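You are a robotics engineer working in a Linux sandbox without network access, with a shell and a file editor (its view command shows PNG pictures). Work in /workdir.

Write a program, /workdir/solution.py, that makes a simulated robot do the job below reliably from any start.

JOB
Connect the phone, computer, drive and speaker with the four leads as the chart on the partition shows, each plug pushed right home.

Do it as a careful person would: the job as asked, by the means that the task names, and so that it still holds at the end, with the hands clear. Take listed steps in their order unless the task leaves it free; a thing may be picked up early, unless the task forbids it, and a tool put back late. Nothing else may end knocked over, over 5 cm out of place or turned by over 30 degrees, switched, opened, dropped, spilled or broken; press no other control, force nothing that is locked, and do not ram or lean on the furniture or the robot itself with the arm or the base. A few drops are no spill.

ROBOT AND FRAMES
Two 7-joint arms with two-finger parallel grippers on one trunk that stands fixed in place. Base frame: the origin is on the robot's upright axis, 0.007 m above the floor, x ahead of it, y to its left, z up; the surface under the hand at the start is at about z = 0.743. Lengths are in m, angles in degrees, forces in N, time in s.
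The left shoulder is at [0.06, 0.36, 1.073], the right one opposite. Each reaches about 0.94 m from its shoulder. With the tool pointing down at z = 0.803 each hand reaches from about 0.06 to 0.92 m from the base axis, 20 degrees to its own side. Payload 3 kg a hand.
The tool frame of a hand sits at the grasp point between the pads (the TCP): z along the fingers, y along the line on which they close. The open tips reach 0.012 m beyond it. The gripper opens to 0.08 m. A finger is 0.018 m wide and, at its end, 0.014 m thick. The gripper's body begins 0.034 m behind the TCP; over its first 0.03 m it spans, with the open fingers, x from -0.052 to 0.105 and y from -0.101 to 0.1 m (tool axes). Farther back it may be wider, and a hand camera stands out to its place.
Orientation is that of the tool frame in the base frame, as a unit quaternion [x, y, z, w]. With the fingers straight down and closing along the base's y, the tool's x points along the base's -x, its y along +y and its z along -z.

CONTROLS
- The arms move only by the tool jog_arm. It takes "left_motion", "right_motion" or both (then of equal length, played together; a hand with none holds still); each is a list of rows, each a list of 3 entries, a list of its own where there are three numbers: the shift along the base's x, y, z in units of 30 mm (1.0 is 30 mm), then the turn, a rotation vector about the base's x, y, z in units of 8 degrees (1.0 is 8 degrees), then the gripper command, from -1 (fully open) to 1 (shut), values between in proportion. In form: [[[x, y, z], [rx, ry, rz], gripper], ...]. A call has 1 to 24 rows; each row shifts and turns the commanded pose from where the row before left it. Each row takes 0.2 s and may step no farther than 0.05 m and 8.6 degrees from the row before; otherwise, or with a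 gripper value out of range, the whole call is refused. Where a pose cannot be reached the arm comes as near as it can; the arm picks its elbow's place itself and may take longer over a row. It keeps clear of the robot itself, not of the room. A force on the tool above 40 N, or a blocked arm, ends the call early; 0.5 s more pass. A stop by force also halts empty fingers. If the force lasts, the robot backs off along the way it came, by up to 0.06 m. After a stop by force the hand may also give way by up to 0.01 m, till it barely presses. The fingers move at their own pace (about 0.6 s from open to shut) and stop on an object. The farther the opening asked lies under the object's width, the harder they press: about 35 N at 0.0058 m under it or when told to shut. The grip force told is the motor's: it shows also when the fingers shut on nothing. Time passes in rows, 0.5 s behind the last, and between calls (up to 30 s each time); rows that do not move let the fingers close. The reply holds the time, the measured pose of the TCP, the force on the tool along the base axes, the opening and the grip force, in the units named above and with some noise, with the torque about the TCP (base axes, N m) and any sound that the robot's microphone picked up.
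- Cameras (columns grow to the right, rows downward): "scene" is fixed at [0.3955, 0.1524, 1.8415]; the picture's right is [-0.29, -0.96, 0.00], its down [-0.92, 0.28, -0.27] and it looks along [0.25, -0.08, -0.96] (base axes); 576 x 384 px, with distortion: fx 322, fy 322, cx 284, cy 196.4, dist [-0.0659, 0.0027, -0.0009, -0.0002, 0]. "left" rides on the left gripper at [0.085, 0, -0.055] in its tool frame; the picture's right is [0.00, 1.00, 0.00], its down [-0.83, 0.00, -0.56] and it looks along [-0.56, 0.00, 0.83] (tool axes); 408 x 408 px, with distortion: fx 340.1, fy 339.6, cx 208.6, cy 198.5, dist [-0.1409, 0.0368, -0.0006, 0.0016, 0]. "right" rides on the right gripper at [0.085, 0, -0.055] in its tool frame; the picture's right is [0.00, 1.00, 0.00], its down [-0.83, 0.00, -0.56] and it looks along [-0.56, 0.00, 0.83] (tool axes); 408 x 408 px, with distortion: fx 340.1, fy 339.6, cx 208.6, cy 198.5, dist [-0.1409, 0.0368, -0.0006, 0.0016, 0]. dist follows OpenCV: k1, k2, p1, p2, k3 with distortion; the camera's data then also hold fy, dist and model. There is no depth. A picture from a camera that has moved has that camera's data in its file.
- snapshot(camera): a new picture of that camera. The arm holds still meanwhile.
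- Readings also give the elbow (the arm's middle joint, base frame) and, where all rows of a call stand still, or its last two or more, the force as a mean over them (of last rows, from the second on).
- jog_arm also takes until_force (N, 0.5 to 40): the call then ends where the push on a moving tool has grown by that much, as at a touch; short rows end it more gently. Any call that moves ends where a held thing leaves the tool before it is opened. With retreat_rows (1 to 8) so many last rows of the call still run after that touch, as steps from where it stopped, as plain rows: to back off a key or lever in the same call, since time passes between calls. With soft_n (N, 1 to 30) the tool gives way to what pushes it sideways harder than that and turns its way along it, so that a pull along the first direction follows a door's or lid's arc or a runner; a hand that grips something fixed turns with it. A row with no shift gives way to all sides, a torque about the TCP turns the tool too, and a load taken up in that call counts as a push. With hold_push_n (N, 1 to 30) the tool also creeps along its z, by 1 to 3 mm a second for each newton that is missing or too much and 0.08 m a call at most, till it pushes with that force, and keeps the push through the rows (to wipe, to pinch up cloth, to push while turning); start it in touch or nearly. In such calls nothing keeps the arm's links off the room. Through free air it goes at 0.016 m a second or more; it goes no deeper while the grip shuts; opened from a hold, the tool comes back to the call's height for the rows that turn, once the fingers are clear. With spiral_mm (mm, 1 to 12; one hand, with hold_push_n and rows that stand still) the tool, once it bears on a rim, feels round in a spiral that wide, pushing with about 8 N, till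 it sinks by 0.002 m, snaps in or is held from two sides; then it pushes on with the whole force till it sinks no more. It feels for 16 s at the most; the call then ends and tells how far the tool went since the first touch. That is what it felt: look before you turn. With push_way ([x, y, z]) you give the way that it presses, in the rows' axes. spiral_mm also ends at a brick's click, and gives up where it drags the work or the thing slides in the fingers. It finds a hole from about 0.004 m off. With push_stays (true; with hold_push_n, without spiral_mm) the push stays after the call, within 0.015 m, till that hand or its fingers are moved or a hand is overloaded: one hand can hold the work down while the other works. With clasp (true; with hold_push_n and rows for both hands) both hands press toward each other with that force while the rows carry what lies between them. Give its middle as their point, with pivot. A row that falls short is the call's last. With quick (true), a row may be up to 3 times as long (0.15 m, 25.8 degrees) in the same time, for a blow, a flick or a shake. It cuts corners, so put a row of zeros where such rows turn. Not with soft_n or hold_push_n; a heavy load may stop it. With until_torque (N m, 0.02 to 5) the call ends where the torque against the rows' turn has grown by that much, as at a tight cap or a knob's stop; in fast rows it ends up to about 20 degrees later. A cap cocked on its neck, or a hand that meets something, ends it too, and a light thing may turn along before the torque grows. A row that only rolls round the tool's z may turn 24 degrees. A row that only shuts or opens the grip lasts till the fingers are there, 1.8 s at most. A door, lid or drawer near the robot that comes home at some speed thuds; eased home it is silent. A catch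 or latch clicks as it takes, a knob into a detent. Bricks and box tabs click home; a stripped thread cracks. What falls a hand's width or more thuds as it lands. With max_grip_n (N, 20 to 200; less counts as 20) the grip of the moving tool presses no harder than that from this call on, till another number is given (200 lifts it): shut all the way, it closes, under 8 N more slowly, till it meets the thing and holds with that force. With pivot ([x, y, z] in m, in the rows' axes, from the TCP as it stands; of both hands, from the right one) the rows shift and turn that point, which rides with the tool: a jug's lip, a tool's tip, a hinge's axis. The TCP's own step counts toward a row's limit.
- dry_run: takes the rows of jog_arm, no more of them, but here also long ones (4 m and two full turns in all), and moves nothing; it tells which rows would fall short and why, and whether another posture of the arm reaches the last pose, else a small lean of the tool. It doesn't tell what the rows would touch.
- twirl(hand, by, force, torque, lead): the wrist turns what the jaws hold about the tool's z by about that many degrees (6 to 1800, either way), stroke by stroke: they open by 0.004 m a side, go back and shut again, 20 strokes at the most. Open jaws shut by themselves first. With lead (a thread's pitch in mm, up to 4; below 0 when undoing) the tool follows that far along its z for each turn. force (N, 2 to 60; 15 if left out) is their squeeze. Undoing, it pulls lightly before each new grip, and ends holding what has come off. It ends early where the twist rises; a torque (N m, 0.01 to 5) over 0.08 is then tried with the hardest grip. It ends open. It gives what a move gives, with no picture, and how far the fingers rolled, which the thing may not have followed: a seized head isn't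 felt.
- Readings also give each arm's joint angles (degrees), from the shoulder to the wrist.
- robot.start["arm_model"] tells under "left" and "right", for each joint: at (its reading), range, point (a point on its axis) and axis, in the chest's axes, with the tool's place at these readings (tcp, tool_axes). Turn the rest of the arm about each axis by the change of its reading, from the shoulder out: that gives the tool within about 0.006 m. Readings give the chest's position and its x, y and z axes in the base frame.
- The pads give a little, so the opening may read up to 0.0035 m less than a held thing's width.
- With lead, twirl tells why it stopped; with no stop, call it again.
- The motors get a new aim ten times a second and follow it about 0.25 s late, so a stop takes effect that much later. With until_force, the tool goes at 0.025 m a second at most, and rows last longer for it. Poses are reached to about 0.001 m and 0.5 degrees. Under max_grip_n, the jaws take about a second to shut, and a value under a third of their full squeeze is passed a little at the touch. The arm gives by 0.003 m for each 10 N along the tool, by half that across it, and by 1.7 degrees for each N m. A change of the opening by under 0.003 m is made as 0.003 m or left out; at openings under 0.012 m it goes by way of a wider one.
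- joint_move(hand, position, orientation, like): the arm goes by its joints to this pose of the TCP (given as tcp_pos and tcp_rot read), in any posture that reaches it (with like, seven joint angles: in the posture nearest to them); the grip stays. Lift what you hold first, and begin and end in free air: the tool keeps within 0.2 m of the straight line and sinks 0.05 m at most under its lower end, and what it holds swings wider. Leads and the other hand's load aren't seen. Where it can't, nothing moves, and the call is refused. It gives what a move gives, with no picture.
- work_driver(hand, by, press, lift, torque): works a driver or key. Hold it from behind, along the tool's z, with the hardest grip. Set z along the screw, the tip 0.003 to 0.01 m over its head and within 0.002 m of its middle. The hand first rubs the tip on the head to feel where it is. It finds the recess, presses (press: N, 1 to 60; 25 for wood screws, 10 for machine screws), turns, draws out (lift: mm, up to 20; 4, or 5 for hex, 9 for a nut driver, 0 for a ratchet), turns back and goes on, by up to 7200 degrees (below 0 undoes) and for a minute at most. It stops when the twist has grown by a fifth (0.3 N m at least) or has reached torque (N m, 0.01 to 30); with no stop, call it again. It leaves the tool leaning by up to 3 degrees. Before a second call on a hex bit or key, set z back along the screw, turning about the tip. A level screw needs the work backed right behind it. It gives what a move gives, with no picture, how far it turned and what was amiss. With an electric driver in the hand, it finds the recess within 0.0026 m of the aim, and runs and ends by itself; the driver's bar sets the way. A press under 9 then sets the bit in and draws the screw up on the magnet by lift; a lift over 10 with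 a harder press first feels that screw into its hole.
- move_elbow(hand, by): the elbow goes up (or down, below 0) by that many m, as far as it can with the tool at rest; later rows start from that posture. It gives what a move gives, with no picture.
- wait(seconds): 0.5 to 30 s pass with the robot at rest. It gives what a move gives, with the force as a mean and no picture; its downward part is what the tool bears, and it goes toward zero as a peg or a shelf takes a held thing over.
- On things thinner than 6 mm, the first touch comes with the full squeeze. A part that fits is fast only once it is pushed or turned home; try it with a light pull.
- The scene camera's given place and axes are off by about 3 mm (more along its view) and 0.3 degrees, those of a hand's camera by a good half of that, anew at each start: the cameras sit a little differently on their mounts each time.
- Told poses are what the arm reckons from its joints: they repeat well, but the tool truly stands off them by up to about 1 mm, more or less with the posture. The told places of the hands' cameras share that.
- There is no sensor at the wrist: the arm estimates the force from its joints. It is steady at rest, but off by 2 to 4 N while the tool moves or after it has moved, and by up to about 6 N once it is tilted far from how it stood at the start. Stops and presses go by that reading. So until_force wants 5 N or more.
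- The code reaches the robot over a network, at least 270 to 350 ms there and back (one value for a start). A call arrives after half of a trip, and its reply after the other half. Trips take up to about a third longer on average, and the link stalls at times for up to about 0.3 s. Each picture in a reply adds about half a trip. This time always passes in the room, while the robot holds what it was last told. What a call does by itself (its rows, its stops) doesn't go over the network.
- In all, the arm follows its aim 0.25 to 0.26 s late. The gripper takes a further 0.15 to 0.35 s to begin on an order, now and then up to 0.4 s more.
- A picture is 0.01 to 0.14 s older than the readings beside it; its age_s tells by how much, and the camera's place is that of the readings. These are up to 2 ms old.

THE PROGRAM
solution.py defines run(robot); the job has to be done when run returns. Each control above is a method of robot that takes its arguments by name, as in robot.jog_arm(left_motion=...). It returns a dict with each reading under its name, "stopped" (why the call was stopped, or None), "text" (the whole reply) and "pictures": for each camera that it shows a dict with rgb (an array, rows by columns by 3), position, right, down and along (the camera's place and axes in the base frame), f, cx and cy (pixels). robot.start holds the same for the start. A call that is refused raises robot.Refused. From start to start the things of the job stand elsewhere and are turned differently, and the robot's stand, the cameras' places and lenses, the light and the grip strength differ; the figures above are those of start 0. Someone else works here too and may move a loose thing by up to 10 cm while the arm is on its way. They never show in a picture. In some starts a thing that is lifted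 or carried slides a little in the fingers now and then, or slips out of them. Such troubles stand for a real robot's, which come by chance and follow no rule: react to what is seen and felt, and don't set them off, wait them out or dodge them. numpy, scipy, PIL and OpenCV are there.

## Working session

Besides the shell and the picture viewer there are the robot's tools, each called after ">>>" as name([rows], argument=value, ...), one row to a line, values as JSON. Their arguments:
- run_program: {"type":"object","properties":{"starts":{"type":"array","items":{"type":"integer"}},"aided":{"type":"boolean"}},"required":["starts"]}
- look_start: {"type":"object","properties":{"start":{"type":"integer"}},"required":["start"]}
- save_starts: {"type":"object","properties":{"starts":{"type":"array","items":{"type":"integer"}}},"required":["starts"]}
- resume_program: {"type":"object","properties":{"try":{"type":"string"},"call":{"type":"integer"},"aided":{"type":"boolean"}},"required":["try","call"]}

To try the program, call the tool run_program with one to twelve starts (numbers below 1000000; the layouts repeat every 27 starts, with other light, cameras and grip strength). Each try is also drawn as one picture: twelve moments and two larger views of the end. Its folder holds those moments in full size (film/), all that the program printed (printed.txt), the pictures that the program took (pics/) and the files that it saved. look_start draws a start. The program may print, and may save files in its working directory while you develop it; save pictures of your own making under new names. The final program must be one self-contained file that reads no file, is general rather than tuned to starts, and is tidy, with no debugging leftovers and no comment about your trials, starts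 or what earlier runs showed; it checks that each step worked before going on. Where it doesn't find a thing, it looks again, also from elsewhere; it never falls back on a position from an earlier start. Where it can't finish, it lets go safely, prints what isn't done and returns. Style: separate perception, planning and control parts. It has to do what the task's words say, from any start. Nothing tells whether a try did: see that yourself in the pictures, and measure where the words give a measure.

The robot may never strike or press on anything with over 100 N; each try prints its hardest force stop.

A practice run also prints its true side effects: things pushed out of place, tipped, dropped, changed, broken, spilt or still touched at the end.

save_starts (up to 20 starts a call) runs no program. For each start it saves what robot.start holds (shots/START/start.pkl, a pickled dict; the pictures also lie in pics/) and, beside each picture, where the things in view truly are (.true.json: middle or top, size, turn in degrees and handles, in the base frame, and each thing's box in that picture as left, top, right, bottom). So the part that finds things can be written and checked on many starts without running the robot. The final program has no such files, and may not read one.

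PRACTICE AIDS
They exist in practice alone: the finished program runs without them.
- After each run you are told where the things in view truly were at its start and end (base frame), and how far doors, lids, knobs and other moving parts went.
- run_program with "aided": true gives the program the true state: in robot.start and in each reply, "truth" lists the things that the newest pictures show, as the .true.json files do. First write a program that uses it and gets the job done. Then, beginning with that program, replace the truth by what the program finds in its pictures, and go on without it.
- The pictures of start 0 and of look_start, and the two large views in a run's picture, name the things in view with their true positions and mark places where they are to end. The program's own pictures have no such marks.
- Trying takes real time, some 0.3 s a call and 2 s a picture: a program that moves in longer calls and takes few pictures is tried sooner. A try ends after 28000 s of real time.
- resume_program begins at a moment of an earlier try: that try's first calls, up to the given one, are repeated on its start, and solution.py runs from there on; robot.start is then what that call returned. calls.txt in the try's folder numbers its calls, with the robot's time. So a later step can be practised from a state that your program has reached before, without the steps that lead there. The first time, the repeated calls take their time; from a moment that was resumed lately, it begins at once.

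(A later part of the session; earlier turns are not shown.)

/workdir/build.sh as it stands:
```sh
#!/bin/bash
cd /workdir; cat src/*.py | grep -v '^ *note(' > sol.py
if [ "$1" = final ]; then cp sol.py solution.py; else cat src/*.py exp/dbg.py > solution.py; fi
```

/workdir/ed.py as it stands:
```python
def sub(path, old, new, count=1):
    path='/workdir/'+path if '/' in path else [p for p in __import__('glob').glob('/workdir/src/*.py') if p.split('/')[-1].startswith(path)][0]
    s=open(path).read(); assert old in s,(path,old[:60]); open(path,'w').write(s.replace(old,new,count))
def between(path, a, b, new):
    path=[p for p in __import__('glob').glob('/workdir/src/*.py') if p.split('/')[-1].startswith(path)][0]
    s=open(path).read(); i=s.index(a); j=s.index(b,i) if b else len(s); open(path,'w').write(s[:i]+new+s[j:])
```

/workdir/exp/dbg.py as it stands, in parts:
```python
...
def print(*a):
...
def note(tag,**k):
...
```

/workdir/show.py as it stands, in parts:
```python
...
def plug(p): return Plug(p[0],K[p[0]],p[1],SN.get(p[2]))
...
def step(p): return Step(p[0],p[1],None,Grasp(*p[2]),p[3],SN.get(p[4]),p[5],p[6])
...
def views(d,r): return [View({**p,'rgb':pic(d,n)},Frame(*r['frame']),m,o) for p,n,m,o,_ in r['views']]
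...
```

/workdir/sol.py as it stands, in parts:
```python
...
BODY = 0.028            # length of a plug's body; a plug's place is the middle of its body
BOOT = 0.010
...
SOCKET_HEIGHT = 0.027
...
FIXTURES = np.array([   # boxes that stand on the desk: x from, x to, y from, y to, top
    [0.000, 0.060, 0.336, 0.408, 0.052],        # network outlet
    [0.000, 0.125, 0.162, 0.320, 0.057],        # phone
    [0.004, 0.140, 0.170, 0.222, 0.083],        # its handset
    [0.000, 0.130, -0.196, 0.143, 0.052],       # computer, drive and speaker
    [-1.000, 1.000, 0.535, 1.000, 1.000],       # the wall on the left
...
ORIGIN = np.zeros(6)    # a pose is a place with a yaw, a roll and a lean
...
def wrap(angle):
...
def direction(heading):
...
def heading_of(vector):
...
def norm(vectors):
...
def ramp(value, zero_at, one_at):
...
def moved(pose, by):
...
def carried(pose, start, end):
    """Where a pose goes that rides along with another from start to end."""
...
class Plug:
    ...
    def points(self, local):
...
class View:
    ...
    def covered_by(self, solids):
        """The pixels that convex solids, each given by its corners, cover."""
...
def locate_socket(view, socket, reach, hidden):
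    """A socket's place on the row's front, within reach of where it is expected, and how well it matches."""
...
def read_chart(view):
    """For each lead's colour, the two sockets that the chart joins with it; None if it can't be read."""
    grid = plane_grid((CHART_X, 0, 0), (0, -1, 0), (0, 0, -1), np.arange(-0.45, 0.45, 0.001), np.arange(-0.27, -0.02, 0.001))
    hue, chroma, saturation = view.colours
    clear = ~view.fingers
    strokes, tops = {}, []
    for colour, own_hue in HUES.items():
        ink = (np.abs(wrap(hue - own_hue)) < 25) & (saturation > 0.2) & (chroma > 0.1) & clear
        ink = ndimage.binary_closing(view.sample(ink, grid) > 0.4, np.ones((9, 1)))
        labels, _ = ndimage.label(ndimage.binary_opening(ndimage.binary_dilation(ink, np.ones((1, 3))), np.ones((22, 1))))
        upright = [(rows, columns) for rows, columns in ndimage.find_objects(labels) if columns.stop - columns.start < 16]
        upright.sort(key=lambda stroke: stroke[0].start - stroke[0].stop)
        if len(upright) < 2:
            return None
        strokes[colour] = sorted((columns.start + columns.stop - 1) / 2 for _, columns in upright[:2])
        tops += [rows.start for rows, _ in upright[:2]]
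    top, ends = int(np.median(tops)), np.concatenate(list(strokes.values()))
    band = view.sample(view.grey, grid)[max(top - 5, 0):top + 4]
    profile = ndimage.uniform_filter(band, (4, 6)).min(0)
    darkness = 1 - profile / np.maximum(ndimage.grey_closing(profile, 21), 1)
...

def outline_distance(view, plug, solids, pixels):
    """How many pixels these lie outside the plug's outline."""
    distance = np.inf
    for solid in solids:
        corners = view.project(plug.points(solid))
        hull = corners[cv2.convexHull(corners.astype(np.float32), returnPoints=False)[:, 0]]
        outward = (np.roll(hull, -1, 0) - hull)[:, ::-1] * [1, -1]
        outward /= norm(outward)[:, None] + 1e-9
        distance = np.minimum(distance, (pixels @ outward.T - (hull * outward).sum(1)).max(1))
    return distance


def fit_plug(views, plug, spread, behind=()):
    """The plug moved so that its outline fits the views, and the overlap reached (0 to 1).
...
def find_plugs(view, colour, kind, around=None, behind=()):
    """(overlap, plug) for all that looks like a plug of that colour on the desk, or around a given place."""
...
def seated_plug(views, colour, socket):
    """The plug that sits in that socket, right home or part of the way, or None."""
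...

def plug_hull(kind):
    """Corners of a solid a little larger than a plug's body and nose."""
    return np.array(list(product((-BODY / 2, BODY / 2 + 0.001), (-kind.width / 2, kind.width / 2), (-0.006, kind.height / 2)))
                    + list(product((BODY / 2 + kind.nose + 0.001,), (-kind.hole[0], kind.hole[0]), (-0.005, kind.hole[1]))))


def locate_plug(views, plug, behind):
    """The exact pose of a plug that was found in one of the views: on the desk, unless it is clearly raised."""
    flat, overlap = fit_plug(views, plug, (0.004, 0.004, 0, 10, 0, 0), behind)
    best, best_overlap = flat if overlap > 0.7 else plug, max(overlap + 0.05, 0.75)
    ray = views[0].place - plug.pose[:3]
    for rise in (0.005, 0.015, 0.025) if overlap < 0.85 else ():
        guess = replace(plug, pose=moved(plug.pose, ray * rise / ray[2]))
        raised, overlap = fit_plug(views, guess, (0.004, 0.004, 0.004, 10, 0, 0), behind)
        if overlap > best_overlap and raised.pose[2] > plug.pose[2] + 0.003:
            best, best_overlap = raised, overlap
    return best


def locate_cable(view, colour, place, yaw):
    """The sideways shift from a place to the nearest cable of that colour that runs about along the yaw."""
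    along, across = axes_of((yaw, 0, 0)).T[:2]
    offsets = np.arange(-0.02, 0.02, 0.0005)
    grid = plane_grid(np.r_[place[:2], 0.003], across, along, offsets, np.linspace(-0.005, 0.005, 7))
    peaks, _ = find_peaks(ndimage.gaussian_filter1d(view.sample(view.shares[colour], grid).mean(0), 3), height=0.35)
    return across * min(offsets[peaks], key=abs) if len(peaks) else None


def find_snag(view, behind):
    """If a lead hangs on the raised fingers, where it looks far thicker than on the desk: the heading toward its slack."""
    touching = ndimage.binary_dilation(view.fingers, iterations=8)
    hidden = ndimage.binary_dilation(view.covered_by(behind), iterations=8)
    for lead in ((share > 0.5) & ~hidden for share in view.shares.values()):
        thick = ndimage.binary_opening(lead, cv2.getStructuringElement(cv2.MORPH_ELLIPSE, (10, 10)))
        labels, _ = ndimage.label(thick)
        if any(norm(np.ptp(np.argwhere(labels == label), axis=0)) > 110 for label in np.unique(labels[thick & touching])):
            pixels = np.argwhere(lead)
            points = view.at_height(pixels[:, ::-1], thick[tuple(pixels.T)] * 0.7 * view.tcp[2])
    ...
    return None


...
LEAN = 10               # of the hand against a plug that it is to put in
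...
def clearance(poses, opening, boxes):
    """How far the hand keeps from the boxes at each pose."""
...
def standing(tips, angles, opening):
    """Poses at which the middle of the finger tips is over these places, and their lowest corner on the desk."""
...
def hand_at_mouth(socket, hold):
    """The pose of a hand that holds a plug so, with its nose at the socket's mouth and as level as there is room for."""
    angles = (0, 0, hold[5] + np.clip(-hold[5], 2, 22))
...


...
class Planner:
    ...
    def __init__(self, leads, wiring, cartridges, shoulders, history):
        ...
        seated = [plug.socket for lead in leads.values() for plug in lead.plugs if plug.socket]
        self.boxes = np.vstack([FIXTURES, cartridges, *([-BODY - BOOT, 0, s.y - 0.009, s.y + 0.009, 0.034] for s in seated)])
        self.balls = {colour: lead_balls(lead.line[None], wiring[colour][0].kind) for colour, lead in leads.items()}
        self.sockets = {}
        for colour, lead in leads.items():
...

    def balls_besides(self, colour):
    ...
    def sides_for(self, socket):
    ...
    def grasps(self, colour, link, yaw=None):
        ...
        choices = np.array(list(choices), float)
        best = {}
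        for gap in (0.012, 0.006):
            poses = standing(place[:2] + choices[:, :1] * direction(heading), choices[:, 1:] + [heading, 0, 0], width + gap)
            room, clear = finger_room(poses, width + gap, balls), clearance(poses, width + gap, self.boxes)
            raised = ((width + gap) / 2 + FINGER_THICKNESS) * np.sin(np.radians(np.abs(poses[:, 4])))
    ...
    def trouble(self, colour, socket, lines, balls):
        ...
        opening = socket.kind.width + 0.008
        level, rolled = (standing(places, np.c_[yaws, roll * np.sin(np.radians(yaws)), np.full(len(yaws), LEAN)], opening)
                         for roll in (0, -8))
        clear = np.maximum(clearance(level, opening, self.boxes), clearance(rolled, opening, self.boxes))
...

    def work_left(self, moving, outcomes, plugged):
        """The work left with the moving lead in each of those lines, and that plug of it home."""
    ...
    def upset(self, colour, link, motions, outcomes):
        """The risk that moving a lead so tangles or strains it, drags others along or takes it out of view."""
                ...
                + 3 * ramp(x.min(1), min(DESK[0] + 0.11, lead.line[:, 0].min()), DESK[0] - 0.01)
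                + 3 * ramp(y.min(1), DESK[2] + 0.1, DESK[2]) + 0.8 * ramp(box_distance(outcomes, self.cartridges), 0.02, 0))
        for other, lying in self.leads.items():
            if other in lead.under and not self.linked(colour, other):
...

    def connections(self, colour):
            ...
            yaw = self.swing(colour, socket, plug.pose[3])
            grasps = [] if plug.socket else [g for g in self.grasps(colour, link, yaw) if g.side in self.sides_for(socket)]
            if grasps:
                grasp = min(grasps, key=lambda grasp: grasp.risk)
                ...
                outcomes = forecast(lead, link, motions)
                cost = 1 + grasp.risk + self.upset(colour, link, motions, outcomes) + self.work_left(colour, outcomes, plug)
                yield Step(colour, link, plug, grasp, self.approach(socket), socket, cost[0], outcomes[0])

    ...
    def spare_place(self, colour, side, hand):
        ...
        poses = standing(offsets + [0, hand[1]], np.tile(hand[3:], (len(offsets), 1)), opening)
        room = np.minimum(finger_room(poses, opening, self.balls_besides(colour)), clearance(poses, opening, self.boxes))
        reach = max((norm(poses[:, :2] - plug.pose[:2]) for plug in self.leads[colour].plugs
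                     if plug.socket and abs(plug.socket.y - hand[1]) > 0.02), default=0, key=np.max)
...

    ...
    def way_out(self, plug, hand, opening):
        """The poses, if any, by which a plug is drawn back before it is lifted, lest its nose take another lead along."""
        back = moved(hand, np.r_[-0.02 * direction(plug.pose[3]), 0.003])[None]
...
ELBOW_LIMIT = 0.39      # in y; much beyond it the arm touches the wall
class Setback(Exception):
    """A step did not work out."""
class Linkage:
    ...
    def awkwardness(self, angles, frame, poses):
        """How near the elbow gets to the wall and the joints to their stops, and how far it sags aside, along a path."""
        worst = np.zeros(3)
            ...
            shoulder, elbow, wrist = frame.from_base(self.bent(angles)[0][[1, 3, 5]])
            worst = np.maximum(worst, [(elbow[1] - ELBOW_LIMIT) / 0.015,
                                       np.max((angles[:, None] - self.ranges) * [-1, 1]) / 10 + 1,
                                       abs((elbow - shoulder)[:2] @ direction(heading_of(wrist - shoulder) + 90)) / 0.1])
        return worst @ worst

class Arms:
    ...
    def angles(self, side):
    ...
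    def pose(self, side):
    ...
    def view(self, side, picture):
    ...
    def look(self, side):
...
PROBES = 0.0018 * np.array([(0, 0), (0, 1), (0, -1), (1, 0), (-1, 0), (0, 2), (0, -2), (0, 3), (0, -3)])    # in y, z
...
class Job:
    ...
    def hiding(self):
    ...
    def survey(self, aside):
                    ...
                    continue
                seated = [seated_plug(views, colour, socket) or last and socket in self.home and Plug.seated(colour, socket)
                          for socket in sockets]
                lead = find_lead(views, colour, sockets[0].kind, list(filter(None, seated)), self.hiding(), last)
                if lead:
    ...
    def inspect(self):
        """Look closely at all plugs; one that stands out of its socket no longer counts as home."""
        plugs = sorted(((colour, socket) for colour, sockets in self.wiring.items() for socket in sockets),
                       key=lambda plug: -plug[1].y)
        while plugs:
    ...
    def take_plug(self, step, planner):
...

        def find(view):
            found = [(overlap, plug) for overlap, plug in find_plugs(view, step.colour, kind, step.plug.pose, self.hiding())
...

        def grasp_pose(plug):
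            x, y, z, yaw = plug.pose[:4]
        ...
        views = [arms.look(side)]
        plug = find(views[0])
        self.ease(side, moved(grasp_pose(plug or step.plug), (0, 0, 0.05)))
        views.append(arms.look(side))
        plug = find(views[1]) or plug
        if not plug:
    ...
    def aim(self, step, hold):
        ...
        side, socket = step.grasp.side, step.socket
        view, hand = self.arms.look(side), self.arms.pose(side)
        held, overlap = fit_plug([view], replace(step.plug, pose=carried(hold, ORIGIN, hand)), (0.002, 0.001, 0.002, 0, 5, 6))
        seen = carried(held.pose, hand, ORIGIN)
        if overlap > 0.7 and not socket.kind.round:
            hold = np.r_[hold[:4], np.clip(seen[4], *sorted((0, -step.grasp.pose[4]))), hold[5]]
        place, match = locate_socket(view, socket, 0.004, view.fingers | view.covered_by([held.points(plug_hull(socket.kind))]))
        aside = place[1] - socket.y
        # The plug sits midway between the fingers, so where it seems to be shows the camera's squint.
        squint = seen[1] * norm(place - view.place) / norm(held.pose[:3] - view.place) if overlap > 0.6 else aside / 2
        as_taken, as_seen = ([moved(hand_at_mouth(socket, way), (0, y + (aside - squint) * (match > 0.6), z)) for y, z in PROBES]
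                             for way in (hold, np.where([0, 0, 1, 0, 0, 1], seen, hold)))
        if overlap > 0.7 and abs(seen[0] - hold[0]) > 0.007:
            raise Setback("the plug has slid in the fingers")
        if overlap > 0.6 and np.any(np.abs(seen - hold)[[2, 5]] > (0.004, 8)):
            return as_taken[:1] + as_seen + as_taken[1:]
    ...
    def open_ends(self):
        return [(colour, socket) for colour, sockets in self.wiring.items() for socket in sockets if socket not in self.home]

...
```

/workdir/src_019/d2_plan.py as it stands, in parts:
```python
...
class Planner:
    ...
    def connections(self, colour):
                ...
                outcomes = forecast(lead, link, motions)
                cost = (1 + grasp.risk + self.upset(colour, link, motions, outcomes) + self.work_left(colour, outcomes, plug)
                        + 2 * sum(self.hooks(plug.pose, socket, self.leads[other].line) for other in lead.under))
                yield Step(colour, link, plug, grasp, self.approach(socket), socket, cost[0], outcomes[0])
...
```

```bash
cd /workdir && python3 - <<'E'
from ed import *
sub('b','(0, 0, -1), np.arange(-0.45, 0.45, 0.001), np.arange','(0, 0, -1),\n                      np.arange(-0.45, 0.45, 0.001), np.arange')
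sub('b','''        labels, _ = ndimage.label(ndimage.binary_opening(ndimage.binary_dilation(ink, np.ones((1, 3))), np.ones((22, 1))))
        upright = [(rows, columns) for rows, columns in ndimage.find_objects(labels) if columns.stop - columns.start < 16]
''','''        ink = ndimage.binary_opening(ndimage.binary_dilation(ink, np.ones((1, 3))), np.ones((22, 1)))
        upright = [(rows, columns) for rows, columns in ndimage.find_objects(ndimage.label(ink)[0])
                   if columns.stop - columns.start < 16]
''')
s=open('src/c_leads.py').read(); i=s.index('def plug_hull('); j=s.index('def locate_plug('); open('src/c_leads.py','w').write(s[:i]+s[j:])
sub('c','def outline_distance(','''def plug_hull(kind):
    """Corners of a solid a little larger than a plug's body and nose."""
    body = product((-BODY / 2, BODY / 2 + 0.001), (-kind.width / 2, kind.width / 2), (-0.006, kind.height / 2))
    tip = product((BODY / 2 + kind.nose + 0.001,), (-kind.hole[0], kind.hole[0]), (-0.005, kind.hole[1]))
    return np.array([*body, *tip])


def outline_distance(''')
sub('c','''    """If a lead hangs on the raised fingers, where it looks far thicker than on the desk: the heading toward its slack."""
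''','''    """The heading toward the slack of a lead that hangs on the raised fingers, or None.

    There it looks far thicker than on the desk, and over a greater length than a plug.
    """
''')
sub('c','''        if any(norm(np.ptp(np.argwhere(labels == label), axis=0)) > 110 for label in np.unique(labels[thick & touching])):
''','''        lengths = [norm(np.ptp(np.argwhere(labels == label), axis=0)) for label in np.unique(labels[thick & touching])]
        if max(lengths, default=0) > 110:
''')
sub('d2',"The pose of a hand that holds a plug so, with its nose at the socket's mouth and as level as there is room for.","The pose of a hand that holds a plug so, with the plug at the socket's mouth and as level as can be.")
sub('d2','''        self.boxes = np.vstack([FIXTURES, cartridges, *([-BODY - BOOT, 0, s.y - 0.009, s.y + 0.009, 0.034] for s in seated)])
''','''        self.boxes = np.vstack([FIXTURES, cartridges,
                                *([-BODY - BOOT, 0, socket.y - 0.009, socket.y + 0.009, 0.034] for socket in seated)])
''')
sub('d2','''        best = {}
        for gap in (0.012, 0.006):
            poses = standing(place[:2] + choices[:, :1] * direction(heading), choices[:, 1:] + [heading, 0, 0], width + gap)
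''','''        tips, best = place[:2] + choices[:, :1] * direction(heading), {}
        for gap in (0.012, 0.006):
            poses = standing(tips, choices[:, 1:] + [heading, 0, 0], width + gap)
''')
sub('d2','''        level, rolled = (standing(places, np.c_[yaws, roll * np.sin(np.radians(yaws)), np.full(len(yaws), LEAN)], opening)
''','''        leans = np.full(len(yaws), LEAN)
        level, rolled = (standing(places, np.c_[yaws, roll * np.sin(np.radians(yaws)), leans], opening)
''')
sub('d2','DESK[2]) + 0.8 * ramp(box_distance','DESK[2])\n                + 0.8 * ramp(box_distance')
sub('d2','''            grasps = [] if plug.socket else [g for g in self.grasps(colour, link, yaw) if g.side in self.sides_for(socket)]
''','''            grasps = [] if plug.socket else self.grasps(colour, link, yaw)
            grasps = [grasp for grasp in grasps if grasp.side in self.sides_for(socket)]
''')
sub('d2','''cost = 1 + grasp.risk + self.upset(colour, link, motions, outcomes) + self.work_left(colour, outcomes, plug)''','''cost = (1 + grasp.risk + self.upset(colour, link, motions, outcomes)
                        + self.work_left(colour, outcomes, plug))''')
sub('d2','self.balls_besides(colour)), clearance(poses, opening, self.boxes))','self.balls_besides(colour)),\n                          clearance(poses, opening, self.boxes))')
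sub('d2','The poses, if any, by which a plug is drawn back before it is lifted, lest its nose take another lead along.','The poses, if any, by which a plug is drawn back before it is lifted, lest its nose catch another lead.')
sub('e','How near the elbow gets to the wall and the joints to their stops, and how far it sags aside, along a path.','Along a path, how near the elbow gets to the wall and the joints to their stops, and how far it sags.')
between('e','            worst = np.maximum(worst, [(elbow','        return worst @','''            overrun = np.max((angles[:, None] - self.ranges) * [-1, 1])
            sag = (elbow - shoulder)[:2] @ direction(heading_of(wrist - shoulder) + 90)
            worst = np.maximum(worst, [(elbow[1] - ELBOW_LIMIT) / 0.015, overrun / 10 + 1, abs(sag) / 0.1])
''')
sub('f','''                seated = [seated_plug(views, colour, socket) or last and socket in self.home and Plug.seated(colour, socket)
                          for socket in sockets]
''','''                known = {socket: Plug.seated(colour, socket) for socket in self.home if last}
                seated = [seated_plug(views, colour, socket) or known.get(socket) for socket in sockets]
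''')
between('f','        def find(view):','        def grasp_pose','')
sub('f','plug = find(views[0])','plug = find_again(views[0], step.plug, self.hiding())')
sub('f','plug = find(views[1]) or plug','plug = find_again(views[1], step.plug, self.hiding()) or plug')
sub('c','def locate_plug(','''def find_again(view, plug, behind):
    """That plug as a closer view shows it, or None if it no longer lies about there."""
    found = [(overlap, seen) for overlap, seen in find_plugs(view, plug.colour, plug.kind, plug.pose, behind)
             if abs(wrap(seen.pose[3] - plug.pose[3])) < 25]
    return max(found, key=lambda sighting: sighting[0])[1] if found else None


def locate_plug(''')
sub('c','def locate_cable(','''def sight_plug_and_socket(view, plug, hand, socket):
    """A held plug's pose against the hand, the overlap of its fit, and how far to the left of its place the socket is."""
    held, overlap = fit_plug([view], plug, (0.002, 0.001, 0.002, 0, 5, 6))
    hold = carried(held.pose, hand, ORIGIN)
    hidden = view.fingers | view.covered_by([held.points(plug_hull(socket.kind))])
    place, match = locate_socket(view, socket, 0.004, hidden)
    note("socket", off=place - [0, socket.y, SOCKET_HEIGHT], match=match)
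    aside = place[1] - socket.y
    # The plug sits midway between the fingers, so where it seems to be shows the camera's squint.
    squint = hold[1] * norm(place - view.place) / norm(held.pose[:3] - view.place) if overlap > 0.6 else aside / 2
    return hold, overlap, (aside - squint) * (match > 0.6)


def locate_cable(''')
sub('c',"A held plug's pose against the hand, the overlap of its fit, and how far to the left of its place the socket is.","A held plug's pose against the hand, the overlap of its fit, and the socket's offset in y.")
between('f','        view, hand = self.arms.look(side), self.arms.pose(side)\n        held','        if overlap > 0.6 and np.any','''        view, hand = self.arms.look(side), self.arms.pose(side)
        expected = replace(step.plug, pose=carried(hold, ORIGIN, hand))
        seen, overlap, aside = sight_plug_and_socket(view, expected, hand, socket)
        note("hold", side=side, hold=hold, seen=seen, overlap=overlap, plug=expected, views=[view])
        if overlap > 0.7 and abs(seen[0] - hold[0]) > 0.007:
            raise Setback("the plug has slid in the fingers")
        if overlap > 0.7 and not socket.kind.round:
            hold = np.r_[hold[:4], np.clip(seen[4], *sorted((0, -step.grasp.pose[4]))), hold[5]]
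        as_taken, as_seen = ([moved(hand_at_mouth(socket, way), (0, aside + y, z)) for y, z in PROBES]
                             for way in (hold, np.where([0, 0, 1, 0, 0, 1], seen, hold)))
''')
sub('f','''self.wiring.items() for socket in sockets if socket not in self.home]''','''self.wiring.items() for socket in sockets
                if socket not in self.home]''')
E
./build.sh; awk 'length>120{print FILENAME":"FNR": "$0}' sol.py | cut -c1-175; python3 -c "import solution"; rm -rf src_030; cp -r src src_030;python3 -c "
for l in (0,1,2,3,4,5,6,7,8,9,11,12): print(l+27*11,end=',')"
```

```text
297,298,299,300,301,302,303,304,305,306,308,309,
```

>>> run_program(starts=[297,298,299,300,301,302,303,304,305,306,308,309], aided=true)

```text
start 297: the program ran to its end; ended at 2425 s after 1021 calls; force stops 0; side effects: none; picture: runs/030_start297/film.png
truly, at the start (base frame, m): yellow lead middle [0.59, 0.187, 0.748]; yellow plug middle [0.522, 0.367, 0.749], turned 19.0 degrees; yellow plug middle [0.648, 0.004, 0.749], turned -167.0 degrees; green lead middle [0.513, 0.022, 0.746]; green plug middle [0.524, 0.213, 0.748], turned -6.0 degrees; green plug middle [0.466, -0.163, 0.748], turned 159.0 degrees; blue lead middle [0.606, 0.128, 0.748]; blue plug middle [0.64, 0.31, 0.749], turned 19.0 degrees; blue plug middle [0.572, -0.059, 0.749], turned 178.0 degrees; red lead middle [0.614, 0.032, 0.746]; red plug middle [0.622, 0.222, 0.748], turned 0.0 degrees; red plug middle [0.608, -0.158, 0.748], turned -179.0 degrees; ink cartridge middle [0.587, -0.222, 0.774], turned -87.0 degrees; ink cartridge middle [0.586, -0.256, 0.774], turned 93.0 degrees; ink cartridge middle [0.591, -0.29, 0.774], turned -87.0 degrees; ink cartridge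 middle [0.589, -0.323, 0.774], turned 93.0 degrees
truly, at the end (base frame, m): yellow lead middle [0.557, 0.321, 0.756]; yellow plug middle [0.658, 0.367, 0.77], turned -88.0 degrees; green lead middle [0.582, -0.071, 0.757]; green plug middle [0.677, 0.013, 0.77], turned -87.0 degrees; green plug middle [0.685, -0.146, 0.77], turned -87.0 degrees; blue lead middle [0.567, 0.175, 0.76]; blue plug middle [0.666, 0.219, 0.771], turned -87.0 degrees; blue plug middle [0.67, 0.133, 0.77], turned -87.0 degrees; red lead middle [0.598, 0.014, 0.766]; red plug middle [0.67, 0.091, 0.771], turned 93.0 degrees; red plug middle [0.678, -0.06, 0.77], turned -84.0 degrees
b~ y~! R G y b~ b~ y~ y~ r~ R! R! R! r~ R! R! r~ r~ R! R! r~ R G Y! Y! y! y~ Y! Y! y! y~ Y! Y! y! y~ y Y Y B! B! b! b~ B! B! B B real 1989 cpu 254 elbow 0.46

start 298: the program ran to its end; ended at 1118 s after 515 calls; force stops 1, the hardest at 40 N; side effects: none; picture: runs/030_start298/film.png
truly, at the start (base frame, m): yellow lead middle [0.517, 0.052, 0.746]; yellow plug middle [0.464, 0.218, 0.748], turned 0.0 degrees; yellow plug middle [0.484, -0.121, 0.748], turned 146.0 degrees; green lead middle [0.525, 0.091, 0.744]; green plug middle [0.529, 0.277, 0.747], turned 9.0 degrees; green plug middle [0.437, -0.068, 0.747], turned 136.0 degrees; blue lead middle [0.665, 0.183, 0.745]; blue plug middle [0.656, 0.375, 0.748], turned 1.0 degrees; blue plug middle [0.673, -0.009, 0.748], turned 178.0 degrees; red lead middle [0.625, 0.019, 0.744]; red plug middle [0.621, 0.192, 0.747], turned 37.0 degrees; red plug middle [0.546, -0.15, 0.747], turned 152.0 degrees; ink cartridge middle [0.56, -0.246, 0.773], turned -93.0 degrees; ink cartridge middle [0.555, -0.28, 0.773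], turned 87.0 degrees; ink cartridge middle [0.556, -0.315, 0.773], turned -93.0 degrees; cartridge holder middle [0.556, -0.297, 0.75], turned -93.0 degrees
truly, at the end (base frame, m): yellow lead middle [0.592, 0.282, 0.755]; yellow plug middle [0.695, 0.331, 0.769], turned -94.0 degrees; yellow plug middle [0.69, 0.252, 0.769], turned -93.0 degrees; green lead middle [0.571, -0.093, 0.756]; green plug middle [0.674, -0.023, 0.769], turned -93.0 degrees; green plug middle [0.664, -0.182, 0.769], turned -93.0 degrees; blue lead middle [0.583, 0.144, 0.755]; blue plug middle [0.686, 0.183, 0.768], turned -94.0 degrees; blue plug middle [0.681, 0.097, 0.769], turned -93.0 degrees; red lead middle [0.576, -0.019, 0.755]; red plug middle [0.677, 0.055, 0.769], turned -93.0 degrees; red plug middle [0.668, -0.095, 0.768], turned -91.0 degrees; printer cover middle [0.693, -0.596, 0.941], turned to 120.0 degrees (shut 0.0, open 125.0)
truly, parts that move: printer cover turns from 0 (shut) to 125 (open) degrees: 120 at the start, 120 to 120 on the way, 120 at the end; end desk cable flap turns from 0 (shut) to 95 (open) degrees: 13.4 at the start, 13.4 to 13.4 on the way, 13.4 at the end
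g~ r~ y R b~ b~ R! b B R! R B Y Y G G real 1114 cpu 95 elbow 0.39

start 299: the program ran to its end; ended at 1158 s after 500 calls; force stops 0; side effects: none; picture: runs/030_start299/film.png
truly, at the start (base frame, m): yellow lead middle [0.548, -0.012, 0.746]; yellow plug middle [0.548, 0.17, 0.749], turned 15.0 degrees; yellow plug middle [0.476, -0.172, 0.749], turned 167.0 degrees; green lead middle [0.589, -0.011, 0.746]; green plug middle [0.639, 0.171, 0.748], turned -26.0 degrees; green plug middle [0.529, -0.186, 0.748], turned 146.0 degrees; blue lead middle [0.662, 0.102, 0.746]; blue plug middle [0.691, 0.292, 0.749], turned -10.0 degrees; blue plug middle [0.636, -0.089, 0.749], turned 173.0 degrees; red lead middle [0.706, 0.044, 0.746]; red plug middle [0.71, 0.229, 0.748], turned 2.0 degrees; red plug middle [0.648, -0.133, 0.748], turned 153.0 degrees; ink cartridge middle [0.613, -0.268, 0.778], turned -95.0 degrees; ink cartridge middle [0.606, -0.306, 0.778], turned 85.0 degrees; ink cartridge middle [0.606, -0.345, 0.778], turned -95.0 degrees; cartridge holder middle [0.606, -0.326, 0.753], turned -95.0 degrees
truly, at the end (base frame, m): yellow lead middle [0.659, 0.286, 0.756]; yellow plug middle [0.761, 0.299, 0.77], turned -96.0 degrees; yellow plug middle [0.755, 0.221, 0.77], turned -95.0 degrees; green lead middle [0.629, -0.118, 0.756]; green plug middle [0.733, -0.054, 0.77], turned -95.0 degrees; green plug middle [0.719, -0.213, 0.77], turned -95.0 degrees; blue lead middle [0.646, 0.119, 0.759]; blue plug middle [0.75, 0.151, 0.77], turned -95.0 degrees; blue plug middle [0.742, 0.065, 0.771], turned -95.0 degrees; red lead middle [0.635, -0.052, 0.759]; red plug middle [0.737, 0.023, 0.771], turned -95.0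 degrees; red plug middle [0.724, -0.126, 0.77], turned -94.0 degrees
r~ b r~ B r~ y g g y G g b~ G B Y r Y R R real 1142 cpu 118 elbow 0.39

start 300: the program ran to its end; ended at 1227 s after 516 calls; force stops 0; side effects: none; picture: runs/030_start300/film.png
truly, at the start (base frame, m): yellow lead middle [0.505, 0.007, 0.749]; yellow plug middle [0.454, 0.19, 0.752], turned 14.0 degrees; yellow plug middle [0.501, -0.179, 0.752], turned 161.0 degrees; green lead middle [0.663, 0.112, 0.75]; green plug middle [0.702, 0.298, 0.751], turned -7.0 degrees; green plug middle [0.599, -0.065, 0.752], turned 176.0 degrees; blue lead middle [0.668, 0.119, 0.75]; blue plug middle [0.672, 0.311, 0.752], turned 2.0 degrees; blue plug middle [0.659, -0.074, 0.752], turned 176.0 degrees; red lead middle [0.726, 0.001, 0.748]; red plug middle [0.745, 0.19, 0.751], turned -6.0 degrees; red plug middle [0.706, -0.189, 0.751], turned 174.0 degrees; ink cartridge middle [0.652, -0.252, 0.776], turned -93.0 degrees; ink cartridge middle [0.647, -0.285, 0.776], turned 87.0 degrees; ink cartridge middle [0.648, -0.319, 0.776], turned -93.0 degrees; ink cartridge middle [0.644, -0.352, 0.776], turned 87.0 degrees
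truly, at the end (base frame, m): green lead middle [0.661, -0.103, 0.763]; green plug middle [0.764, -0.026, 0.773], turned -91.0 degrees; green plug middle [0.756, -0.185, 0.772], turned -92.0 degrees; blue lead middle [0.674, 0.152, 0.758]; blue plug middle [0.774, 0.179, 0.773], turned -93.0 degrees; blue plug middle [0.769, 0.093, 0.772], turned -93.0 degrees; red lead middle [0.668, -0.03, 0.759]; red plug middle [0.765, 0.052, 0.773], turned -93.0 degrees; red plug middle [0.758, -0.098, 0.772], turned -92.0 degrees
b~ r~ g b~ y g~ R g r~ r~ b~ b~ b R g~ G G B B Y Y real 1177 cpu 121 elbow 0.39

start 301: the program ran to its end; ended at 986 s after 445 calls; force stops 0; side effects: none; picture: runs/030_start301/film.png
truly, at the start (base frame, m): yellow lead middle [0.488, 0.039, 0.753]; yellow plug middle [0.557, 0.208, 0.756], turned -34.0 degrees; yellow plug middle [0.531, -0.127, 0.756], turned -135.0 degrees; green lead middle [0.583, 0.12, 0.752]; green plug middle [0.653, 0.278, 0.755], turned -45.0 degrees; green plug middle [0.61, -0.059, 0.755], turned -164.0 degrees; blue lead middle [0.724, 0.085, 0.754]; blue plug middle [0.786, 0.265, 0.756], turned -17.0 degrees; blue plug middle [0.714, -0.092, 0.756], turned -163.0 degrees; red lead middle [0.688, 0.001, 0.752]; red plug middle [0.711, 0.191, 0.755], turned -9.0 degrees; red plug middle [0.648, -0.185, 0.755], turned 158.0 degrees; ink cartridge middle [0.625, -0.273, 0.783], turned -97.0 degrees; ink cartridge middle [0.618, -0.309, 0.783], turned 83.0 degrees; ink cartridge middle [0.616, -0.346, 0.783], turned -97.0 degrees; cartridge holder middle [0.617, -0.327, 0.759], turned -97.0 degrees
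truly, at the end (base frame, m): yellow lead middle [0.686, 0.265, 0.764]; yellow plug middle [0.794, 0.291, 0.777], turned -97.0 degrees; yellow plug middle [0.785, 0.213, 0.777], turned -96.0 degrees; green lead middle [0.645, -0.123, 0.765]; green plug middle [0.752, -0.061, 0.777], turned -96.0 degrees; green plug middle [0.733, -0.218, 0.777], turned -97.0 degrees; blue lead middle [0.673, 0.106, 0.764]; blue plug middle [0.777, 0.144, 0.777], turned -96.0 degrees; blue plug middle [0.766, 0.058, 0.777], turned -96.0 degrees; red lead middle [0.654, -0.051, 0.762]; red plug middle [0.759, 0.017, 0.776], turned -97.0 degrees; red plug middle [0.742, -0.132, 0.776], turned -97.0 degrees
r g R G b~! b~ y R! y R G Y B B Y real 935 cpu 85 elbow 0.38

start 302: the program ran to its end; ended at 1017 s after 488 calls; force stops 0; side effects: none; picture: runs/030_start302/film.png
truly, at the start (base frame, m): yellow lead middle [0.404, -0.003, 0.748]; yellow plug middle [0.49, 0.139, 0.751], turned -63.0 degrees; yellow plug middle [0.446, -0.175, 0.751], turned -152.0 degrees; green lead middle [0.617, 0.116, 0.748]; green plug middle [0.628, 0.307, 0.75], turned 3.0 degrees; green plug middle [0.558, -0.062, 0.75], turned 148.0 degrees; blue lead middle [0.523, 0.092, 0.748]; blue plug middle [0.599, 0.267, 0.751], turned -26.0 degrees; blue plug middle [0.511, -0.092, 0.751], turned -166.0 degrees; red lead middle [0.64, -0.007, 0.748]; red plug middle [0.672, 0.178, 0.75], turned -13.0 degrees; red plug middle [0.642, -0.19, 0.75], turned 179.0 degrees; ink cartridge middle [0.567, -0.286, 0.78], turned -93.0 degrees; ink cartridge middle [0.561, -0.324, 0.78], turned 87.0 degrees; ink cartridge middle [0.562, -0.363, 0.78], turned -93.0 degrees;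 cartridge holder middle [0.562, -0.343, 0.755], turned -93.0 degrees
truly, at the end (base frame, m): yellow lead middle [0.593, 0.253, 0.759]; yellow plug middle [0.699, 0.285, 0.772], turned -94.0 degrees; yellow plug middle [0.695, 0.207, 0.772], turned -94.0 degrees; green lead middle [0.577, -0.138, 0.759]; green plug middle [0.679, -0.069, 0.772], turned -93.0 degrees; green plug middle [0.671, -0.227, 0.772], turned -93.0 degrees; blue lead middle [0.587, 0.101, 0.759]; blue plug middle [0.691, 0.137, 0.772], turned -93.0 degrees; blue plug middle [0.687, 0.051, 0.772], turned -94.0 degrees; red lead middle [0.583, -0.071, 0.758]; red plug middle [0.682, 0.01, 0.772], turned -94.0 degrees; red plug middle [0.674, -0.14, 0.772], turned -92.0 degrees; printer cover middle [0.707, -0.642, 0.967], turned to 120.0 degrees (shut 0.0, open 125.0)
truly, parts that move: printer cover turns from 0 (shut) to 125 (open) degrees: 120 at the start, 120 to 120 on the way, 120 at the end
g R! R! r~! R G r~ B b g R G B Y Y real 1007 cpu 97 elbow 0.39

start 303: the program ran to its end; ended at 798 s after 353 calls; force stops 0; side effects: none; picture: runs/030_start303/film.png
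truly, at the start (base frame, m): yellow lead middle [0.57, 0.157, 0.745]; yellow plug middle [0.641, 0.334, 0.748], turned -27.0 degrees; yellow plug middle [0.507, -0.025, 0.748], turned 168.0 degrees; green lead middle [0.585, 0.04, 0.746]; green plug middle [0.511, 0.216, 0.747], turned 16.0 degrees; green plug middle [0.643, -0.138, 0.747], turned 179.0 degrees; blue lead middle [0.724, 0.093, 0.745]; blue plug middle [0.746, 0.278, 0.748], turned -24.0 degrees; blue plug middle [0.737, -0.098, 0.748], turned -178.0 degrees; red lead middle [0.697, -0.007, 0.745]; red plug middle [0.727, 0.181, 0.747], turned -10.0 degrees; red plug middle [0.667, -0.195, 0.747], turned 171.0 degrees; ink cartridge middle [0.624, -0.275, 0.775], turned -94.0 degrees; ink cartridge middle [0.618, -0.31, 0.775], turned 86.0 degrees; ink cartridge middle [0.618, -0.347, 0.775], turned -94.0 degrees; ink cartridge middle [0.613, -0.382, 0.775], turned 86.0 degrees
truly, at the end (base frame, m): yellow lead middle [0.66, 0.263, 0.754]; yellow plug middle [0.767, 0.297, 0.769], turned -94.0 degrees; yellow plug middle [0.761, 0.219, 0.768], turned -94.0 degrees; green lead middle [0.638, -0.126, 0.755]; green plug middle [0.742, -0.056, 0.769], turned -94.0 degrees; green plug middle [0.73, -0.214, 0.769], turned -94.0 degrees; blue lead middle [0.653, 0.109, 0.756]; blue plug middle [0.756, 0.15, 0.769], turned -95.0 degrees; blue plug middle [0.75, 0.064, 0.769], turned -94.0 degrees; red lead middle [0.643, -0.052, 0.756]; red plug middle [0.745, 0.022, 0.769], turned -94.0 degrees; red plug middle [0.733, -0.128, 0.768], turned -94.0 degrees
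g~ r~ B Y B r Y G r~ G R R real 803 cpu 69 elbow 0.39

start 304: the program ran to its end; ended at 1228 s after 531 calls; force stops 0; side effects: none; picture: runs/030_start304/film.png
truly, at the start (base frame, m): yellow lead middle [0.523, 0.036, 0.746]; yellow plug middle [0.572, 0.217, 0.749], turned -37.0 degrees; yellow plug middle [0.48, -0.15, 0.749], turned 159.0 degrees; green lead middle [0.556, -0.054, 0.745]; green plug middle [0.588, 0.134, 0.748], turned -4.0 degrees; green plug middle [0.529, -0.232, 0.748], turned -166.0 degrees; blue lead middle [0.659, 0.054, 0.746]; blue plug middle [0.632, 0.237, 0.749], turned 33.0 degrees; blue plug middle [0.635, -0.134, 0.749], turned 169.0 degrees; red lead middle [0.721, 0.055, 0.745]; red plug middle [0.717, 0.241, 0.748], turned 0.0 degrees; red plug middle [0.677, -0.126, 0.748], turned 153.0 degrees; ink cartridge middle [0.616, -0.313, 0.774], turned -96.0 degrees; ink cartridge middle [0.609, -0.346, 0.774], turned 84.0 degrees; ink cartridge middle [0.609, -0.38, 0.774], turned -96.0 degrees; cartridge holder middle [0.609, -0.363, 0.751], turned -96.0 degrees
truly, at the end (base frame, m): yellow lead middle [0.666, 0.228, 0.757]; yellow plug middle [0.773, 0.259, 0.77], turned -96.0 degrees; yellow plug middle [0.766, 0.181, 0.77], turned -96.0 degrees; green lead middle [0.636, -0.156, 0.758]; green plug middle [0.738, -0.094, 0.77], turned -95.0 degrees; green plug middle [0.722, -0.252, 0.77], turned -95.0 degrees; blue lead middle [0.662, 0.048, 0.759]; blue plug middle [0.759, 0.111, 0.77], turned -95.0 degrees; blue plug middle [0.75, 0.026, 0.77], turned -94.0 degrees; red lead middle [0.641, -0.085, 0.756]; red plug middle [0.744, -0.015, 0.77], turned -96.0 degrees; red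 plug middle [0.729, -0.165, 0.77], turned -95.0 degrees
b r B R! r r g~ y G g g b~ r~ B R R G Y Y real 1192 cpu 122 elbow 0.39

start 305: the program ran to its end; ended at 899 s after 418 calls; force stops 1, the hardest at 40 N; side effects: none; picture: runs/030_start305/film.png
truly, at the start (base frame, m): yellow lead middle [0.649, 0.097, 0.749]; yellow plug middle [0.675, 0.285, 0.753], turned -16.0 degrees; yellow plug middle [0.632, -0.094, 0.755], turned -178.0 degrees; green lead middle [0.465, -0.038, 0.749]; green plug middle [0.515, 0.143, 0.752], turned -24.0 degrees; green plug middle [0.503, -0.215, 0.752], turned -141.0 degrees; blue lead middle [0.529, 0.163, 0.749]; blue plug middle [0.543, 0.351, 0.753], turned 8.0 degrees; blue plug middle [0.544, -0.006, 0.753], turned -129.0 degrees; red lead middle [0.614, -0.003, 0.75]; red plug middle [0.597, 0.185, 0.751], turned 5.0 degrees; red plug middle [0.651, -0.182, 0.753], turned -171.0 degrees; ink cartridge middle [0.547, -0.284, 0.778], turned -94.0 degrees; ink cartridge middle [0.541, -0.319, 0.778], turned 86.0 degrees; ink cartridge middle [0.542, -0.354, 0.778], turned -94.0 degrees; cartridge holder middle [0.542, -0.337, 0.755], turned -94.0 degrees
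truly, at the end (base frame, m): green lead middle [0.56, -0.131, 0.76]; green plug middle [0.663, -0.063, 0.773], turned -93.0 degrees; green plug middle [0.651, -0.222, 0.773], turned -94.0 degrees; blue lead middle [0.573, 0.117, 0.76]; blue plug middle [0.677, 0.143, 0.773], turned -95.0 degrees; blue plug middle [0.671, 0.056, 0.773], turned -94.0 degrees; red lead middle [0.569, -0.074, 0.759]; red plug middle [0.666, 0.015, 0.774], turned -93.0 degrees; red plug middle [0.656, -0.136, 0.773], turned -91.0 degrees; printer cover middle [0.66, -0.635, 0.955], turned to 106.0 degrees (shut 0.0, open 125.0)
truly, parts that move: printer cover turns from 0 (shut) to 125 (open) degrees: 106 at the start, 106 to 106 on the way, 106 at the end
r Y b~ b~ b! b~ Y r b~ R R G B G B real 894 cpu 84 elbow 0.40

start 306: the program ran to its end; ended at 982 s after 426 calls; force stops 0; side effects: none; picture: runs/030_start306/film.png
truly, at the start (base frame, m): yellow lead middle [0.669, 0.155, 0.753]; yellow plug middle [0.697, 0.338, 0.757], turned -24.0 degrees; yellow plug middle [0.571, 0.028, 0.757], turned 102.0 degrees; green lead middle [0.721, -0.072, 0.754]; green plug middle [0.73, 0.119, 0.756], turned -10.0 degrees; green plug middle [0.683, -0.244, 0.756], turned 121.0 degrees; blue lead middle [0.712, 0.165, 0.756]; blue plug middle [0.753, 0.35, 0.757], turned -6.0 degrees; blue plug middle [0.646, -0.013, 0.757], turned 166.0 degrees; red lead middle [0.721, 0.037, 0.755]; red plug middle [0.699, 0.224, 0.756], turned -1.0 degrees; red plug middle [0.744, -0.144, 0.755], turned 171.0 degrees; ink cartridge middle [0.633, -0.278, 0.785], turned -94.0 degrees; ink cartridge middle [0.627, -0.315, 0.785], turned 86.0 degrees; ink cartridge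 middle [0.628, -0.353, 0.785], turned -94.0 degrees; cartridge holder middle [0.628, -0.334, 0.76], turned -94.0 degrees
truly, at the end (base frame, m): green lead middle [0.647, -0.132, 0.764]; green plug middle [0.751, -0.062, 0.777], turned -94.0 degrees; green plug middle [0.738, -0.22, 0.777], turned -95.0 degrees; blue lead middle [0.661, 0.106, 0.765]; blue plug middle [0.767, 0.144, 0.777], turned -95.0 degrees; blue plug middle [0.76, 0.058, 0.777], turned -94.0 degrees; red lead middle [0.656, -0.043, 0.766]; red plug middle [0.755, 0.016, 0.778], turned -94.0 degrees; red plug middle [0.743, -0.133, 0.777], turned -95.0 degrees
g~ r~ r~ G r~ r~ y~ G r b B Y Y B R R real 1004 cpu 95 elbow 0.40

start 308: the program ran to its end; ended at 883 s after 397 calls; force stops 0; side effects: none; picture: runs/030_start308/film.png
truly, at the start (base frame, m): yellow lead middle [0.586, 0.164, 0.756]; yellow plug middle [0.568, 0.35, 0.758], turned 22.0 degrees; yellow plug middle [0.527, -0.011, 0.758], turned 133.0 degrees; green lead middle [0.615, 0.078, 0.754]; green plug middle [0.547, 0.247, 0.757], turned -14.0 degrees; green plug middle [0.648, -0.096, 0.757], turned 151.0 degrees; blue lead middle [0.668, 0.224, 0.755]; blue plug middle [0.668, 0.413, 0.758], turned -12.0 degrees; blue plug middle [0.709, 0.039, 0.758], turned -172.0 degrees; red lead middle [0.698, 0.128, 0.754]; red plug middle [0.694, 0.317, 0.757], turned -11.0 degrees; red plug middle [0.711, -0.061, 0.757], turned -166.0 degrees; ink cartridge middle [0.68, -0.197, 0.782], turned -84.0 degrees; ink cartridge middle [0.681, -0.231, 0.782], turned 96.0 degrees; ink cartridge middle [0.687, -0.264, 0.782], turned -84.0 degrees; cartridge holder middle [0.684, -0.247,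 0.76], turned -84.0 degrees
truly, at the end (base frame, m): yellow lead middle [0.623, 0.339, 0.765]; yellow plug middle [0.721, 0.395, 0.779], turned -85.0 degrees; yellow plug middle [0.729, 0.317, 0.779], turned -85.0 degrees; green lead middle [0.668, -0.054, 0.764]; green plug middle [0.756, 0.043, 0.779], turned -84.0 degrees; green plug middle [0.774, -0.116, 0.779], turned -84.0 degrees; blue lead middle [0.641, 0.191, 0.765]; blue plug middle [0.736, 0.248, 0.779], turned -84.0 degrees; blue plug middle [0.745, 0.162, 0.779], turned -84.0 degrees; red lead middle [0.66, 0.038, 0.765]; red plug middle [0.746, 0.12, 0.779], turned -84.0 degrees; red plug middle [0.762, -0.03, 0.779], turned -82.0 degrees
y~ g~ b~ G y B r G r~ R B r~ Y R Y real 854 cpu 84 elbow 0.40

start 309: the program ran to its end; ended at 965 s after 429 calls; force stops 0; side effects: none; picture: runs/030_start309/film.png
truly, at the start (base frame, m): yellow lead middle [0.416, 0.057, 0.746]; yellow plug middle [0.409, -0.126, 0.749], turned 172.0 degrees; green lead middle [0.526, -0.019, 0.746]; green plug middle [0.556, -0.209, 0.748], turned -163.0 degrees; blue lead middle [0.585, 0.065, 0.746]; blue plug middle [0.608, 0.256, 0.749], turned -10.0 degrees; blue plug middle [0.554, -0.125, 0.749], turned 170.0 degrees; red lead middle [0.597, 0.078, 0.749]; red plug middle [0.661, 0.254, 0.748], turned -28.0 degrees; red plug middle [0.606, -0.1, 0.749], turned -154.0 degrees; ink cartridge middle [0.543, -0.295, 0.779], turned -93.0 degrees; ink cartridge middle [0.537, -0.333, 0.779], turned 87.0 degrees; ink cartridge middle [0.538, -0.371, 0.779], turned -93.0 degrees; cartridge holder middle [0.538, -0.352, 0.753], turned -93.0 degrees; ink cartridge middle [0.532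, -0.41, 0.779], turned 87.0 degrees; printer cover middle [0.686, -0.652, 0.963], turned to 123.2 degrees (shut 0.0, open 125.0)
truly, at the end (base frame, m): yellow lead middle [0.571, 0.242, 0.757]; yellow plug middle [0.678, 0.276, 0.77], turned -94.0 degrees; yellow plug middle [0.672, 0.198, 0.77], turned -94.0 degrees; green lead middle [0.554, -0.145, 0.758]; green plug middle [0.656, -0.078, 0.77], turned -94.0 degrees; green plug middle [0.647, -0.237, 0.771], turned -93.0 degrees; blue lead middle [0.565, 0.091, 0.757]; blue plug middle [0.669, 0.128, 0.77], turned -94.0 degrees; blue plug middle [0.664, 0.042, 0.77], turned -94.0 degrees; red lead middle [0.56, -0.08, 0.756]; red plug middle [0.659, 0.0, 0.77], turned -94.0 degrees; red plug middle [0.65, -0.15, 0.77], turned -93.0 degrees; printer cover middle [0.686, -0.652, 0.963], turned to 123.2 degrees (shut 0.0, open 125.0)
truly, parts that move: printer cover turns from 0 (shut) to 125 (open) degrees: 123.2 at the start, 123.2 to 123.2 on the way, 123.2 at the end
g~ R b~ r~ R G b~ G y B! B! b~ B B Y Y real 932 cpu 96 elbow 0.42
```

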